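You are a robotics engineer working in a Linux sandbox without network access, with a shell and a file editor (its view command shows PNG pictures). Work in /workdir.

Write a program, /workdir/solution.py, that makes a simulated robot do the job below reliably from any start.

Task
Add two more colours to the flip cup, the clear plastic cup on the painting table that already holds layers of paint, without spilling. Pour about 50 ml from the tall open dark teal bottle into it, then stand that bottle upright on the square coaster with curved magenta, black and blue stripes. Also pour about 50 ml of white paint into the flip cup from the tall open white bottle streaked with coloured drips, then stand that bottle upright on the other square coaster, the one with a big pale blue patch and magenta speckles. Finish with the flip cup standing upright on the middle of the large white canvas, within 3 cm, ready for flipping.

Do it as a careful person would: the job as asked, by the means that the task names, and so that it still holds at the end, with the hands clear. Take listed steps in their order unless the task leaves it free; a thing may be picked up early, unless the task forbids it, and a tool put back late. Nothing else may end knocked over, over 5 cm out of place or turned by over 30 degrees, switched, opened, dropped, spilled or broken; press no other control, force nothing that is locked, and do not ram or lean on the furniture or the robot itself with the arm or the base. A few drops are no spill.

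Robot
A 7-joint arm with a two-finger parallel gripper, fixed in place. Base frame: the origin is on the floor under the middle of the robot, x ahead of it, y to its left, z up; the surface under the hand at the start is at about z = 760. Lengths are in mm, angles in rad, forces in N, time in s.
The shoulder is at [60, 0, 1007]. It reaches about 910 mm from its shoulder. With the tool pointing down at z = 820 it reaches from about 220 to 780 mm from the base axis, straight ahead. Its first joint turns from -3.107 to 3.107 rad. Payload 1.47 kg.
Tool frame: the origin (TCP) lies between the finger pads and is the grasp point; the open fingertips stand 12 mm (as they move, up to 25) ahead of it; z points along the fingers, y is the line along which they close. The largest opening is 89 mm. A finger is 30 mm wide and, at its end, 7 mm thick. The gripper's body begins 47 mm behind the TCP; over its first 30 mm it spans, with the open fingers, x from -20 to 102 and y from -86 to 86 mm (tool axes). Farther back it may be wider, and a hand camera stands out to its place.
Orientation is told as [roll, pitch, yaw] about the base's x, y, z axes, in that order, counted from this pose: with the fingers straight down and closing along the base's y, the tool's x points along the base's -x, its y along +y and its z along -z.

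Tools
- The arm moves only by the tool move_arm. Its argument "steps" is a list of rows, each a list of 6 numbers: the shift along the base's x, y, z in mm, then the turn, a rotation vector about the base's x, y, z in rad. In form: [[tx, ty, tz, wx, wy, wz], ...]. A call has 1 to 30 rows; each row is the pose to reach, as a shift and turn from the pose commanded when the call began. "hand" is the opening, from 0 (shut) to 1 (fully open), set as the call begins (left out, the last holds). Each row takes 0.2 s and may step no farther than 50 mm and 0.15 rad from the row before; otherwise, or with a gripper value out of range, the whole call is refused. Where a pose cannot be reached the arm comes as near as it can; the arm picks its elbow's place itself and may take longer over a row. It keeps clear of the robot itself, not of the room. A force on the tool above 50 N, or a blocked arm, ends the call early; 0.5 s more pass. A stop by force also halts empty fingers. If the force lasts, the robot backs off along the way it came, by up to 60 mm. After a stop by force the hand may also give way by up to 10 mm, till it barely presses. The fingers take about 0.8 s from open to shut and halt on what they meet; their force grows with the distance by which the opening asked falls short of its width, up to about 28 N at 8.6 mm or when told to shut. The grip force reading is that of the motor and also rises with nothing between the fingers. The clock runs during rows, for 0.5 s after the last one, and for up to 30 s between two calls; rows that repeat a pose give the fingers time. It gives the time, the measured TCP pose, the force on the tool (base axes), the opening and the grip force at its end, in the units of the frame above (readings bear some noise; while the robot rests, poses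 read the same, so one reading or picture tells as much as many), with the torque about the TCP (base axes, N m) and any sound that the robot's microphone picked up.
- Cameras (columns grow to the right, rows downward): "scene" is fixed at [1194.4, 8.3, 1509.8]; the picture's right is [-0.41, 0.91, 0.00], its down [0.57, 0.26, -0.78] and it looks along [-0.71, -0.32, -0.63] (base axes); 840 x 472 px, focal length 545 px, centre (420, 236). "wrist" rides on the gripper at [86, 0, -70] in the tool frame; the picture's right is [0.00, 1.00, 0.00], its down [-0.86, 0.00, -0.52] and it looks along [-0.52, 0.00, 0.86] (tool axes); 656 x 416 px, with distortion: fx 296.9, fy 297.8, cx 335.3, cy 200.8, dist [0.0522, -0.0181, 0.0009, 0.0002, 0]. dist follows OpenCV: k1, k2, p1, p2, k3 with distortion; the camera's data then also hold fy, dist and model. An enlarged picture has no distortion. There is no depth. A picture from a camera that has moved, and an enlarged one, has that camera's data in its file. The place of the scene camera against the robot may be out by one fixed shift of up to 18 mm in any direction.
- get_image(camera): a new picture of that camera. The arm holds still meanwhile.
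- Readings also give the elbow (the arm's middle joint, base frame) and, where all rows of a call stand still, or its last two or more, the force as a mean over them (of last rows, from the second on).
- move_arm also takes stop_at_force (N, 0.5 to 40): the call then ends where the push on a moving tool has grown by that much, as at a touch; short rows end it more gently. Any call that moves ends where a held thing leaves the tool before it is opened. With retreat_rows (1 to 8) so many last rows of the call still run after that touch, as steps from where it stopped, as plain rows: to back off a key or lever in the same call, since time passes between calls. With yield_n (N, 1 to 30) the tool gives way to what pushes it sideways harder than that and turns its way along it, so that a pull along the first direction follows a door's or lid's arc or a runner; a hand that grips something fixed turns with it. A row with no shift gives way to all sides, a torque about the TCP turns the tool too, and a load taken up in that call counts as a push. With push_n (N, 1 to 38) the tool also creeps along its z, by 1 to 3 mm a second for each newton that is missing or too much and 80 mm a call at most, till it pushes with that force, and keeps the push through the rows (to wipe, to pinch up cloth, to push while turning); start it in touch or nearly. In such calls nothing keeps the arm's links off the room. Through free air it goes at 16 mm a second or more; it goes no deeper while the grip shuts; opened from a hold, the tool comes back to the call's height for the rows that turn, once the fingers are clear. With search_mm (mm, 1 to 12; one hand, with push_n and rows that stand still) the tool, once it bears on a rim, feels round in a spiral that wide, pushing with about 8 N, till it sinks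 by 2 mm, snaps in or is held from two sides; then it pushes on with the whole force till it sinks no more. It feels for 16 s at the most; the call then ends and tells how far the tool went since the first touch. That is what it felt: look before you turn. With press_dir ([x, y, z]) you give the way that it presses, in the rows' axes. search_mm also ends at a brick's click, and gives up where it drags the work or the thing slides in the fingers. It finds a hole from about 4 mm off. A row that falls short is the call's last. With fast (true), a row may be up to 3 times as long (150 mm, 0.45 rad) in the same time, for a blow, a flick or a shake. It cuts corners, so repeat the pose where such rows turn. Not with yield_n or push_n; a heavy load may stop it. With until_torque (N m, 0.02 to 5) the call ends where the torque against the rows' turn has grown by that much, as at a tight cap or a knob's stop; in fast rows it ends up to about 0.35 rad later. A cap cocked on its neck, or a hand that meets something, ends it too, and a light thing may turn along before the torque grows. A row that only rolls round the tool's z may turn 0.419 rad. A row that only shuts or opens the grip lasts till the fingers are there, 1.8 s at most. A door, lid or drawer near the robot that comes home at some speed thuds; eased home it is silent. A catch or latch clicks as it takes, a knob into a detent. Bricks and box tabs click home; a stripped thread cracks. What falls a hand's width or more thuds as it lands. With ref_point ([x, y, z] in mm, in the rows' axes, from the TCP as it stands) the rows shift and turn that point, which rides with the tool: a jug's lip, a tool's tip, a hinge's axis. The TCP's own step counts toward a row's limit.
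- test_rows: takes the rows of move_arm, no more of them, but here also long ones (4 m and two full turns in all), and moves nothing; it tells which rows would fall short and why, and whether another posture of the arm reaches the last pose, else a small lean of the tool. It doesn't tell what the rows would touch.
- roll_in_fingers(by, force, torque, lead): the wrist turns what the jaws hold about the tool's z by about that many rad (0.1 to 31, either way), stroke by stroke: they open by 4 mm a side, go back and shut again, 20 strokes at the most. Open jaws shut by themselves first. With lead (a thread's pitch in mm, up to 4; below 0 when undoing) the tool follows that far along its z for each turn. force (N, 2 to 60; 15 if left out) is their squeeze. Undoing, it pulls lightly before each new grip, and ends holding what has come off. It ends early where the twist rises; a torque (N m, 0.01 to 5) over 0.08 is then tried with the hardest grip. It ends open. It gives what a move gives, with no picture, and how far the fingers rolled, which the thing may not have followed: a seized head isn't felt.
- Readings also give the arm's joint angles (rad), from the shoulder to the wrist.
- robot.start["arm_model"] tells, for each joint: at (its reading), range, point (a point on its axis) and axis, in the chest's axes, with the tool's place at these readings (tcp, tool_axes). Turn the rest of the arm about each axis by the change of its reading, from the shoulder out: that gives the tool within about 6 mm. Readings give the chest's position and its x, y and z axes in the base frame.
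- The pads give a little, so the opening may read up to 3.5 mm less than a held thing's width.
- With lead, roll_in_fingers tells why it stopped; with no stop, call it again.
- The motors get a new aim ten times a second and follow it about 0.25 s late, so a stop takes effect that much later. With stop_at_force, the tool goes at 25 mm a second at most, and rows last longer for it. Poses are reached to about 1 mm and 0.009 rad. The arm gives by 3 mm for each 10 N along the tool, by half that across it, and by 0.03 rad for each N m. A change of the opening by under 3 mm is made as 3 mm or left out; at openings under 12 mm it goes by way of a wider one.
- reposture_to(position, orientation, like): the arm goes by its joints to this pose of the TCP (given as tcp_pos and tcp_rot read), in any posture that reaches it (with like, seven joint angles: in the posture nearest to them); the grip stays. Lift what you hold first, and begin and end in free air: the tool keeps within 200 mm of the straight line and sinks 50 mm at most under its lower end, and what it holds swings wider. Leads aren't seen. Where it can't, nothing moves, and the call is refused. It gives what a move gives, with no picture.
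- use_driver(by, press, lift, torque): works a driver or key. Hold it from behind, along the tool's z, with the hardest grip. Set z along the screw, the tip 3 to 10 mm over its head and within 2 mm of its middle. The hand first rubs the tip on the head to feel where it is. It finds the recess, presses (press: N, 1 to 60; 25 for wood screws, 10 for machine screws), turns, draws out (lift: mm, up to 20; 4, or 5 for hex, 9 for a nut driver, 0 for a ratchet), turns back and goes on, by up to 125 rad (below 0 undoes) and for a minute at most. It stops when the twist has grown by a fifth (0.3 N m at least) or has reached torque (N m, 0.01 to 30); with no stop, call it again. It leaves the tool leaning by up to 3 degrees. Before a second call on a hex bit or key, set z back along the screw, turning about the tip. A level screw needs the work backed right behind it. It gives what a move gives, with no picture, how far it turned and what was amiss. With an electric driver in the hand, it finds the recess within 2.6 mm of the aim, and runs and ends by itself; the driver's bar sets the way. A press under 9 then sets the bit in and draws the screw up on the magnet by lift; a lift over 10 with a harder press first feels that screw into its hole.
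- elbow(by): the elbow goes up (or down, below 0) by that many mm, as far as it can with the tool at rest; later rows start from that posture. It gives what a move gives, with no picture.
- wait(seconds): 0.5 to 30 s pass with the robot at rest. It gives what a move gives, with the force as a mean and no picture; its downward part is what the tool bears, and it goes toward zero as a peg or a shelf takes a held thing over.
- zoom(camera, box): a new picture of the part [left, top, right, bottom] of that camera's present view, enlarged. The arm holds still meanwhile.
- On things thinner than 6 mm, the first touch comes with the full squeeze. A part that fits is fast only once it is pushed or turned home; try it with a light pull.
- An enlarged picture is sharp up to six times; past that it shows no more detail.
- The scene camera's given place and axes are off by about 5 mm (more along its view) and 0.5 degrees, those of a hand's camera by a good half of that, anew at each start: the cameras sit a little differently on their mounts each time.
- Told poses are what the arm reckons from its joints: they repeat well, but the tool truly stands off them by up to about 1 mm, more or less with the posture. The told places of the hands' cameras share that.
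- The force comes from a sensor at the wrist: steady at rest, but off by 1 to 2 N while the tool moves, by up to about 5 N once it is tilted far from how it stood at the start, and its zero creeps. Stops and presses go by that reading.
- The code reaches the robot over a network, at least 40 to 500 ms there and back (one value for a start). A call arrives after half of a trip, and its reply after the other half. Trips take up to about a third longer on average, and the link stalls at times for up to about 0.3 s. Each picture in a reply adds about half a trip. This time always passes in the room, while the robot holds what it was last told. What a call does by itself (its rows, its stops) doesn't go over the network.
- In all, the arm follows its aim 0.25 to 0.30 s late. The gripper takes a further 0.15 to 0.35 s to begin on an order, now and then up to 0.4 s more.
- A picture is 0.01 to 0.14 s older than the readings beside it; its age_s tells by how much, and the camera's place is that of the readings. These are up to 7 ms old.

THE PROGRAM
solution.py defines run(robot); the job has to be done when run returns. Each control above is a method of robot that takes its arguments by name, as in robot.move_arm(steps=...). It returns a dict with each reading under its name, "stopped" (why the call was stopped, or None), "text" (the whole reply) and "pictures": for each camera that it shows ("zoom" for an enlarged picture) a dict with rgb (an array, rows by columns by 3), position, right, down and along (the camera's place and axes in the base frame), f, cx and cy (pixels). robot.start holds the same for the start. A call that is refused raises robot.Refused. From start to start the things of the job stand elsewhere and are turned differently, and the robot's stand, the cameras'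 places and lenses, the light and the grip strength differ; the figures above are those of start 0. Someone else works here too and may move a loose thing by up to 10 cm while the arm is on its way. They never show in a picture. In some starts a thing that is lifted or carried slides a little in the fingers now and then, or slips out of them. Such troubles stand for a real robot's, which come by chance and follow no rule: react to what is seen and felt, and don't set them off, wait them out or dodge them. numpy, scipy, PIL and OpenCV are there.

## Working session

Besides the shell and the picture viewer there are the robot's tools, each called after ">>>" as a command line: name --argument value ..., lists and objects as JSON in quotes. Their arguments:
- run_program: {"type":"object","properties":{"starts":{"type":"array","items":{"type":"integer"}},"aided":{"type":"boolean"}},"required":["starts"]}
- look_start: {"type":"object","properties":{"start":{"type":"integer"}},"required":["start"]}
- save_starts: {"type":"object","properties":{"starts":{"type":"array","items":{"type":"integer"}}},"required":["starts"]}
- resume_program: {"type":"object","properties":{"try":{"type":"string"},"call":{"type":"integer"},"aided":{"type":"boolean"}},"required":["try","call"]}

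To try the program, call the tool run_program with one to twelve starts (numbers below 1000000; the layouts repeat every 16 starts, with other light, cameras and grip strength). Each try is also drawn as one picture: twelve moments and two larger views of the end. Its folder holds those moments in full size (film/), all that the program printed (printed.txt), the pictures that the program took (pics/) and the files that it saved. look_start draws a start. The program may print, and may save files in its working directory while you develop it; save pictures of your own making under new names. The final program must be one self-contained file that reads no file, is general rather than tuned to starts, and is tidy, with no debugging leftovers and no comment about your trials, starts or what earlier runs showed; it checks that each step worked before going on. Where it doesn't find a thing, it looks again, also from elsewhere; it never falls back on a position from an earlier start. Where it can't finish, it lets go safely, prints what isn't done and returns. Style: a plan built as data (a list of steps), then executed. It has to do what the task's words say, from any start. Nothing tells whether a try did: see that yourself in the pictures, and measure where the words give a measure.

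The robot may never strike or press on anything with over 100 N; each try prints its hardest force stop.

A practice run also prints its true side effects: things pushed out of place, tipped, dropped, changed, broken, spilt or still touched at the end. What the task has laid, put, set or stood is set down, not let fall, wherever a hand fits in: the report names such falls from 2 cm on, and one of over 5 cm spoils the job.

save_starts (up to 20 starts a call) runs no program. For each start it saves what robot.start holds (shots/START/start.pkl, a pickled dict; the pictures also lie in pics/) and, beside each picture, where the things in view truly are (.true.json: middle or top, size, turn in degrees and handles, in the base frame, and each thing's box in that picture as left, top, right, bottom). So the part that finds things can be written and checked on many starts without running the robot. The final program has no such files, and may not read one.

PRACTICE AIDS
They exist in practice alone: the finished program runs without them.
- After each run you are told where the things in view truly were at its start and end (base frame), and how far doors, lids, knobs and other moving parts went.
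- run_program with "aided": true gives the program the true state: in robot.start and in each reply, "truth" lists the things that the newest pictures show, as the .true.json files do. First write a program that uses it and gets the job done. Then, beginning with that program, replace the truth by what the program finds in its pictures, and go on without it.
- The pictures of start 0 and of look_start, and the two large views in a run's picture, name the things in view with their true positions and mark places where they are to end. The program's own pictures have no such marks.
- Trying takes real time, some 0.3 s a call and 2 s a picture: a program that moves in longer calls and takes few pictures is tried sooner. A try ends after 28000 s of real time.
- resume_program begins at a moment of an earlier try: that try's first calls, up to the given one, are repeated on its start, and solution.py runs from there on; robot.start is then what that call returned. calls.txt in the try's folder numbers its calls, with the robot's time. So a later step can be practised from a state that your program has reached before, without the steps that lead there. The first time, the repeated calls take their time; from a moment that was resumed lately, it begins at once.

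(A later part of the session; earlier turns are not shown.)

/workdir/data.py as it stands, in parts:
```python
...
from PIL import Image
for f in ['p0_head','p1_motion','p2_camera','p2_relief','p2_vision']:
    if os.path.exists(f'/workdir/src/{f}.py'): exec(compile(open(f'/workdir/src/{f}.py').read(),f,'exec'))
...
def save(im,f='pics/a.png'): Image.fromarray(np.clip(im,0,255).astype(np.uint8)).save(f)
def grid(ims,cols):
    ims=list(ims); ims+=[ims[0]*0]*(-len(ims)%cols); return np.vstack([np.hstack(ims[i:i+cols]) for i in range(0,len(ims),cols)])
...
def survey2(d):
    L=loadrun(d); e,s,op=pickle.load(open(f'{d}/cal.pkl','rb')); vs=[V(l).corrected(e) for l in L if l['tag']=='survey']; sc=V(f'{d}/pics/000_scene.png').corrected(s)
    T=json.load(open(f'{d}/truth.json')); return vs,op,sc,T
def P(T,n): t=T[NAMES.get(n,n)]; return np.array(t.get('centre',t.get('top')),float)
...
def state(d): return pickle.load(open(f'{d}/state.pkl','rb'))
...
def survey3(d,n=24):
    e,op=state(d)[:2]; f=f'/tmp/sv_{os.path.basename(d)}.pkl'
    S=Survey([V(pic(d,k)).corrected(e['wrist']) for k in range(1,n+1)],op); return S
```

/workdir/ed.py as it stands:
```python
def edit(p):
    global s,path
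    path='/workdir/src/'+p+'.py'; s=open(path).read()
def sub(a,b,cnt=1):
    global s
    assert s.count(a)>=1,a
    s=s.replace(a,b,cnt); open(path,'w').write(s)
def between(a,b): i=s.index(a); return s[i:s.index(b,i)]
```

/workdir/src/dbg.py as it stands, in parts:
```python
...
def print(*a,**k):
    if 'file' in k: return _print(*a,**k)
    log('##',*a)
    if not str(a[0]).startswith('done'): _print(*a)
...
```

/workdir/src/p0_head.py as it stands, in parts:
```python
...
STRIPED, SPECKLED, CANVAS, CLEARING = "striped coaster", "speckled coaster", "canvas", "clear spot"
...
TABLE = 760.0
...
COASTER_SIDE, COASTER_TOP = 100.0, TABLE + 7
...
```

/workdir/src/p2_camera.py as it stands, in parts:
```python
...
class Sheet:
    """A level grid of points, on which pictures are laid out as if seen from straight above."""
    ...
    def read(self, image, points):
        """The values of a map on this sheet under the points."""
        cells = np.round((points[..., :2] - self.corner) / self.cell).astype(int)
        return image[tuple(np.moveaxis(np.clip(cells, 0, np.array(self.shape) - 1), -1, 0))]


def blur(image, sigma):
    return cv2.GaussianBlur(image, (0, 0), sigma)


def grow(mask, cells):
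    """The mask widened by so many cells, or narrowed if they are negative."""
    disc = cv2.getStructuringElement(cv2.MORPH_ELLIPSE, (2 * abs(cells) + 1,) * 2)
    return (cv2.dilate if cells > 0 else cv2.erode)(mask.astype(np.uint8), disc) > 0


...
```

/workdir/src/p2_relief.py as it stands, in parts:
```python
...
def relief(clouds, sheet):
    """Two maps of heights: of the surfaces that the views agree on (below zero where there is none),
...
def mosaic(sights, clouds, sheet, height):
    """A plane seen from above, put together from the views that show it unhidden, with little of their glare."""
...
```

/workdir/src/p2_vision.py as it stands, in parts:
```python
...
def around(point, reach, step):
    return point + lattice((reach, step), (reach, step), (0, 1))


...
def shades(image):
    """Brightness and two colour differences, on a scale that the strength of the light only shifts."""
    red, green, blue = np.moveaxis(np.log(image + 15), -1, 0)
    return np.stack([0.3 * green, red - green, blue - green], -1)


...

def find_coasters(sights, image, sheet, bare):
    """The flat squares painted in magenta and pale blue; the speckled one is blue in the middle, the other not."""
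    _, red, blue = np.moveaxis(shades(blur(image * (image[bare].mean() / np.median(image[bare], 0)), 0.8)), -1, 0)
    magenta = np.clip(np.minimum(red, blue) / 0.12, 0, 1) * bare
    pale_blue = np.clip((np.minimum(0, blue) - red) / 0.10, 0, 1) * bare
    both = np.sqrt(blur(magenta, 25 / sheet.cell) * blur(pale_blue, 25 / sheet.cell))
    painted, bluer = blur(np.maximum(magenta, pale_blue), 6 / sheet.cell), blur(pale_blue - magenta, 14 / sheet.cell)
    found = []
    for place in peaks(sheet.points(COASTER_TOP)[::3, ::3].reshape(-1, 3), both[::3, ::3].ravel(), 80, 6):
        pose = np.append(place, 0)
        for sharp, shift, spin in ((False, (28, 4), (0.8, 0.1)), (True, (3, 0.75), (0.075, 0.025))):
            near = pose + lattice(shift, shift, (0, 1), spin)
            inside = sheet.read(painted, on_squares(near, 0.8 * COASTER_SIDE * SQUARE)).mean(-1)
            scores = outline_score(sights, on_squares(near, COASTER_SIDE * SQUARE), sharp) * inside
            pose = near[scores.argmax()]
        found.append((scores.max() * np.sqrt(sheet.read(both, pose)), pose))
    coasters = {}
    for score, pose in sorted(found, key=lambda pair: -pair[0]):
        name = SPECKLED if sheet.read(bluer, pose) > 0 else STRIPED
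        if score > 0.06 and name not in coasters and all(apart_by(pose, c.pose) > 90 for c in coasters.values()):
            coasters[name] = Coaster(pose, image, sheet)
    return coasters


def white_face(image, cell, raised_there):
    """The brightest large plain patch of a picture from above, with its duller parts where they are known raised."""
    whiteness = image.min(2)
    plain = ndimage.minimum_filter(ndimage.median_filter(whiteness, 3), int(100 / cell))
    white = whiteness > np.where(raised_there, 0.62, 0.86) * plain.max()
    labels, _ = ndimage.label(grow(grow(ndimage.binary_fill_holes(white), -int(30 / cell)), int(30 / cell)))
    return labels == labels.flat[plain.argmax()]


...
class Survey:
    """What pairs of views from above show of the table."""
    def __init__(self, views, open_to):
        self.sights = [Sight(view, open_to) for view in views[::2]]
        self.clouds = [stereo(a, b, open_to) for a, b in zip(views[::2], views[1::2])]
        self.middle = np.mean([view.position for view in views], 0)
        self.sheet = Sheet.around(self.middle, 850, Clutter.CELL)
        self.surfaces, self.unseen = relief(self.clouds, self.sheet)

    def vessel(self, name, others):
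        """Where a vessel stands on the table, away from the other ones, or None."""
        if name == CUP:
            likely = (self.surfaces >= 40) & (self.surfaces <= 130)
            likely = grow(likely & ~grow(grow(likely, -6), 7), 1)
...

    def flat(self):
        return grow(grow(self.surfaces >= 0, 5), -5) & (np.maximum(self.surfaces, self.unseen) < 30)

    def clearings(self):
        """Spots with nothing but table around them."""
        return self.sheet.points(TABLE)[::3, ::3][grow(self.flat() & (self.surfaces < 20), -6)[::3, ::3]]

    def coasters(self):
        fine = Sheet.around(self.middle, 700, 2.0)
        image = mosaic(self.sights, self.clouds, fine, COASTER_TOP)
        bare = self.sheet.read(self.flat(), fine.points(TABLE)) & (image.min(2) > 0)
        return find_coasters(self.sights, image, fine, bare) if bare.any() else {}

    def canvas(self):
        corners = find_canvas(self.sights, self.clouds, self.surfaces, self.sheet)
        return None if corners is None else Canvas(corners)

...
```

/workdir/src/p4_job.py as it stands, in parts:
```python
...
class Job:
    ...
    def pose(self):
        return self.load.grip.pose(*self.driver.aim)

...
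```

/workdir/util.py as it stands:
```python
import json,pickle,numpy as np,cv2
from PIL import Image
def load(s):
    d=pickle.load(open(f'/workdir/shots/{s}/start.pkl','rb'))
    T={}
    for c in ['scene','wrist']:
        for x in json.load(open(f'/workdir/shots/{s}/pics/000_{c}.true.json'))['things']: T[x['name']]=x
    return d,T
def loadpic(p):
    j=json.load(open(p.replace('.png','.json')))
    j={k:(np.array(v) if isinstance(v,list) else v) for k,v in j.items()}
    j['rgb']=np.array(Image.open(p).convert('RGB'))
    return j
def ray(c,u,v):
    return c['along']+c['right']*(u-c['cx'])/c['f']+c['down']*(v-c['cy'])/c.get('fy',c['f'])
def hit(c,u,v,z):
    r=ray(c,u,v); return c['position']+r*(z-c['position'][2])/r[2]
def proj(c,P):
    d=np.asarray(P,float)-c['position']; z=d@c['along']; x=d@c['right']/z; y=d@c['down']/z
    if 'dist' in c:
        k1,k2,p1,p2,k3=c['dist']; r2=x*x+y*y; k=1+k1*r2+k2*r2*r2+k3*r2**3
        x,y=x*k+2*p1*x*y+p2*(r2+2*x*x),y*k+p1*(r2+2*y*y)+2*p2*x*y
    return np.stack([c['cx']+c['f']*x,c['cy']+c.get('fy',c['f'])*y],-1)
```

View /workdir/pics/a.png

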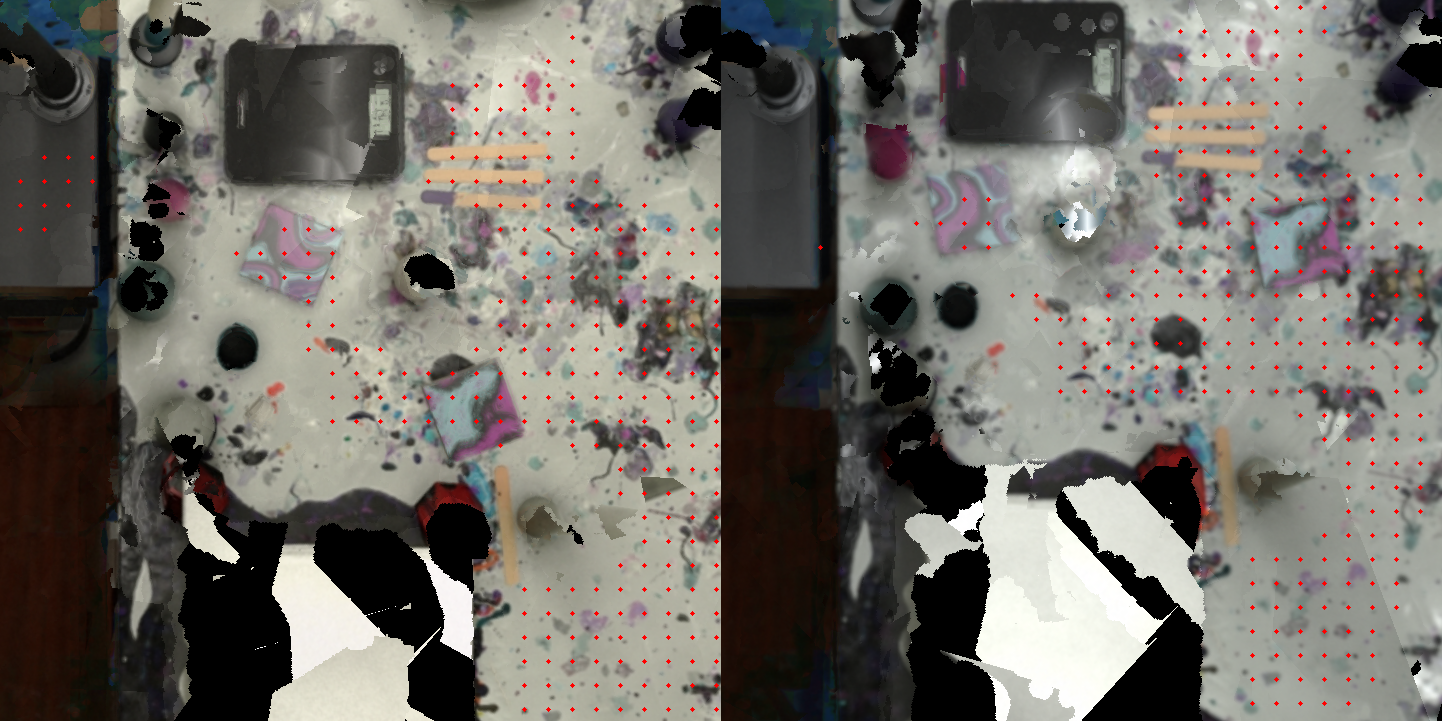

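```bash
cd /workdir && rm -f pics/a.png && python - <<'E'
exec(open('data.py').read())
S=survey3('runs/013_start53'); sights,clouds,surfaces,sheet=S.sights,S.clouds,S.surfaces,S.sheet
m=mosaic(sights, clouds, sheet, TABLE + 100); patch = white_face(m, sheet.cell, False)
points = np.concatenate([cloud.image[::4, ::4].reshape(-1, 3) for cloud in clouds])
points = points[(points[:, 2] > TABLE + 10) & (points[:, 2] < TABLE + 150)]
points = points[sheet.read(patch, points)]
top = np.median(points[:, 2]); print(len(points),top)
fine = Sheet.around(sheet.points(top)[patch].mean(0), 440, 4.0)
level = grow(grow(np.abs(surfaces + TABLE - top) < 14, 4), -4)
m2=mosaic(sights, clouds, fine, top); lv=sheet.read(level, fine.points(top)); face = white_face(m2, fine.cell, lv)
hull = cv2.convexHull(np.argwhere(face).astype(np.float32)); box = cv2.minAreaRect(hull); print(cv2.contourArea(hull)/np.prod(box[1]),box)
R=lambda a: cv2.resize(np.dstack([a*255.]*3) if a.ndim==2 else a,(440,440),interpolation=0)
save(grid([R(m),R(patch),R(np.clip(surfaces,0,200)/200),R(m2),R(lv),R(face)],3))
E
```

```text
151 789.05945
0.8579545454545454 ((106.5, 107.0), (72.0, 55.0), 90.0)
```

View /workdir/pics/a.png

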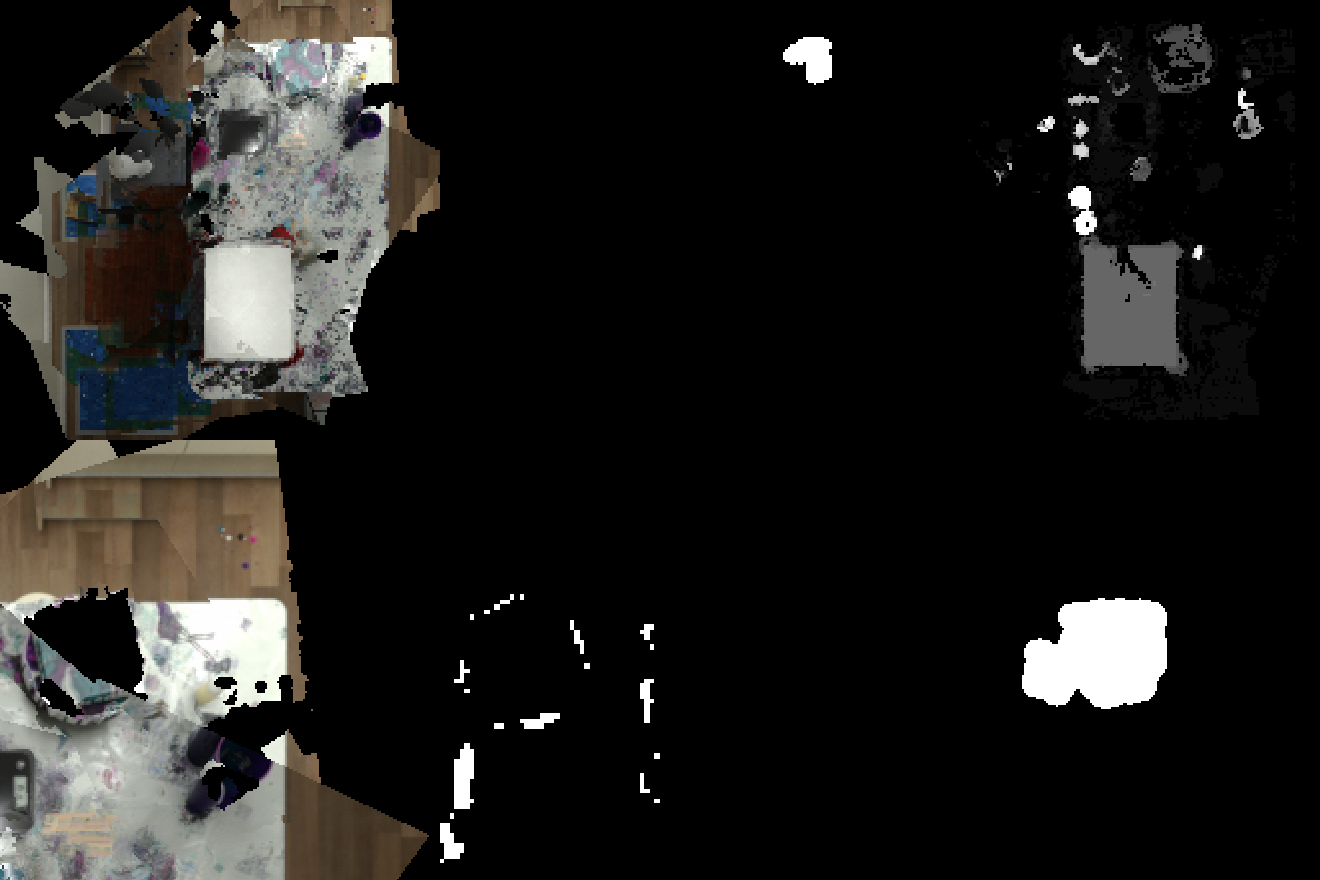

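```bash
cd /workdir && python - <<'E'
exec(open('ed.py').read())
edit('p2_vision')
sub("""    white = whiteness > np.where(raised_there, 0.62, 0.86) * plain.max()
""","""    middle = ndimage.minimum_filter(plain, int(120 / cell)).argmax()
    white = whiteness > np.where(raised_there, 0.62, 0.86) * ndimage.maximum_filter(plain, int(240 / cell)).flat[middle]
""")
sub("labels.flat[plain.argmax()]","labels.flat[middle]")
sub("""def find_coasters(sights, image, sheet, bare):""","""def tints(image, bare):
    \"\"\"How much redder and how much bluer than the bare table a picture from above is.\"\"\"
    return np.moveaxis(shades(blur(image * (image[bare].mean() / np.median(image[bare], 0)), 0.8)), -1, 0)[1:]


def find_coasters(sights, image, sheet, bare):""")
sub("""    _, red, blue = np.moveaxis(shades(blur(image * (image[bare].mean() / np.median(image[bare], 0)), 0.8)), -1, 0)
""","""    red, blue = tints(image, bare)
""")
sub("""        self.surfaces, self.unseen = relief(self.clouds, self.sheet)
""","""        self.surfaces, self.unseen = relief(self.clouds, self.sheet)
        self.fine = Sheet.around(self.middle, 700, 2.0)
        self.image = mosaic(self.sights, self.clouds, self.fine, COASTER_TOP)
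        flat = grow(grow(self.surfaces >= 0, 5), -5) & (np.maximum(self.surfaces, self.unseen) < 30)
        self.bare = self.sheet.read(flat, self.fine.points(TABLE)) & (self.image.min(2) > 0)
""")
sub(between("    def flat(self):","    def canvas(self):"),'''    def clearings(self):
        """Spots with nothing but the light table around them, not even a wooden stick."""
        red, blue = tints(self.image, self.bare)
        wood = grow(grow((red > 0.08) & (blue < -0.08), -2), 3)
        light = blur(self.image.mean(2), 12) > 0.55 * np.median(self.image[self.bare])
        low = self.sheet.read(self.surfaces < 20, self.fine.points(TABLE))
        spots = grow(self.bare & low, -28) & ~grow(wood, 20) & light
        return self.fine.points(TABLE)[::10, ::10][spots[::10, ::10]]

    def coasters(self):
        return find_coasters(self.sights, self.image, self.fine, self.bare) if self.bare.any() else {}

''')
E
cat > t20.py <<'E'
exec(open('data.py').read())
import sys
ims=[]
for d in sorted(glob.glob('runs/01[123]_*'))[int(sys.argv[1])::2]:
    if '011' in d: vs,op,sc,T=survey2(d); S=Survey(vs,op); true=P(T,CANVAS)
    else: S=survey3(d); true=state(d)[5][CANVAS]['pose'][:3]
    c=S.canvas(); cl=S.clearings(); print(d,c and (c.pose[:3]-true).round(1),len(cl),flush=True)
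    im=S.image.copy()
    for p in cl:
        c=((p[:2]-S.fine.corner)/2).astype(int); cv2.circle(im,(int(c[1]),int(c[0])),2,(255,0,0),-1)
    ims.append(cv2.resize(im[100:600,100:600],(400,400)))
save(grid(ims[-6:],3),f'pics/c{sys.argv[1]}.png')
E
python t20.py 0 > o1.txt 2>&1 & python t20.py 1 > o2.txt 2>&1; wait; cat o1.txt o2.txt
```

```text
runs/011_start16 [ 1.   2.7 -3.2] 881
runs/011_start18 [-1.9  2.  -3.7] 622
runs/011_start20 [-2.4  0.9 -1.1] 551
runs/011_start24 [ 1.2  3.9 -2.3] 731
runs/012_start32 [0. 0. 0.] 773
runs/013_start48 [ 0.1 -0.3  0.2] 895
runs/013_start50 [0. 0. 0.] 744
runs/013_start52 [ 1.7 -0.3  0.1] 730
runs/013_start54 [ 0.5 -0.1 -0. ] 778
runs/011_start17 [ 0.5  3.3 -4.1] 564
runs/011_start19 [-1.8 -0.5 -2.8] 911
runs/011_start23 [-5.   1.8 -2.2] 847
runs/011_start27 [-2.5  1.8 -0.7] 805
runs/012_start35 [0. 0. 0.] 901
runs/013_start49 [ 1.7 -0.4 -0.4] 596
runs/013_start51 [1.3 0.5 1.2] 606
runs/013_start53 [-0.4 -2.9  1.1] 739
runs/013_start55 [0. 0. 0.] 636
```

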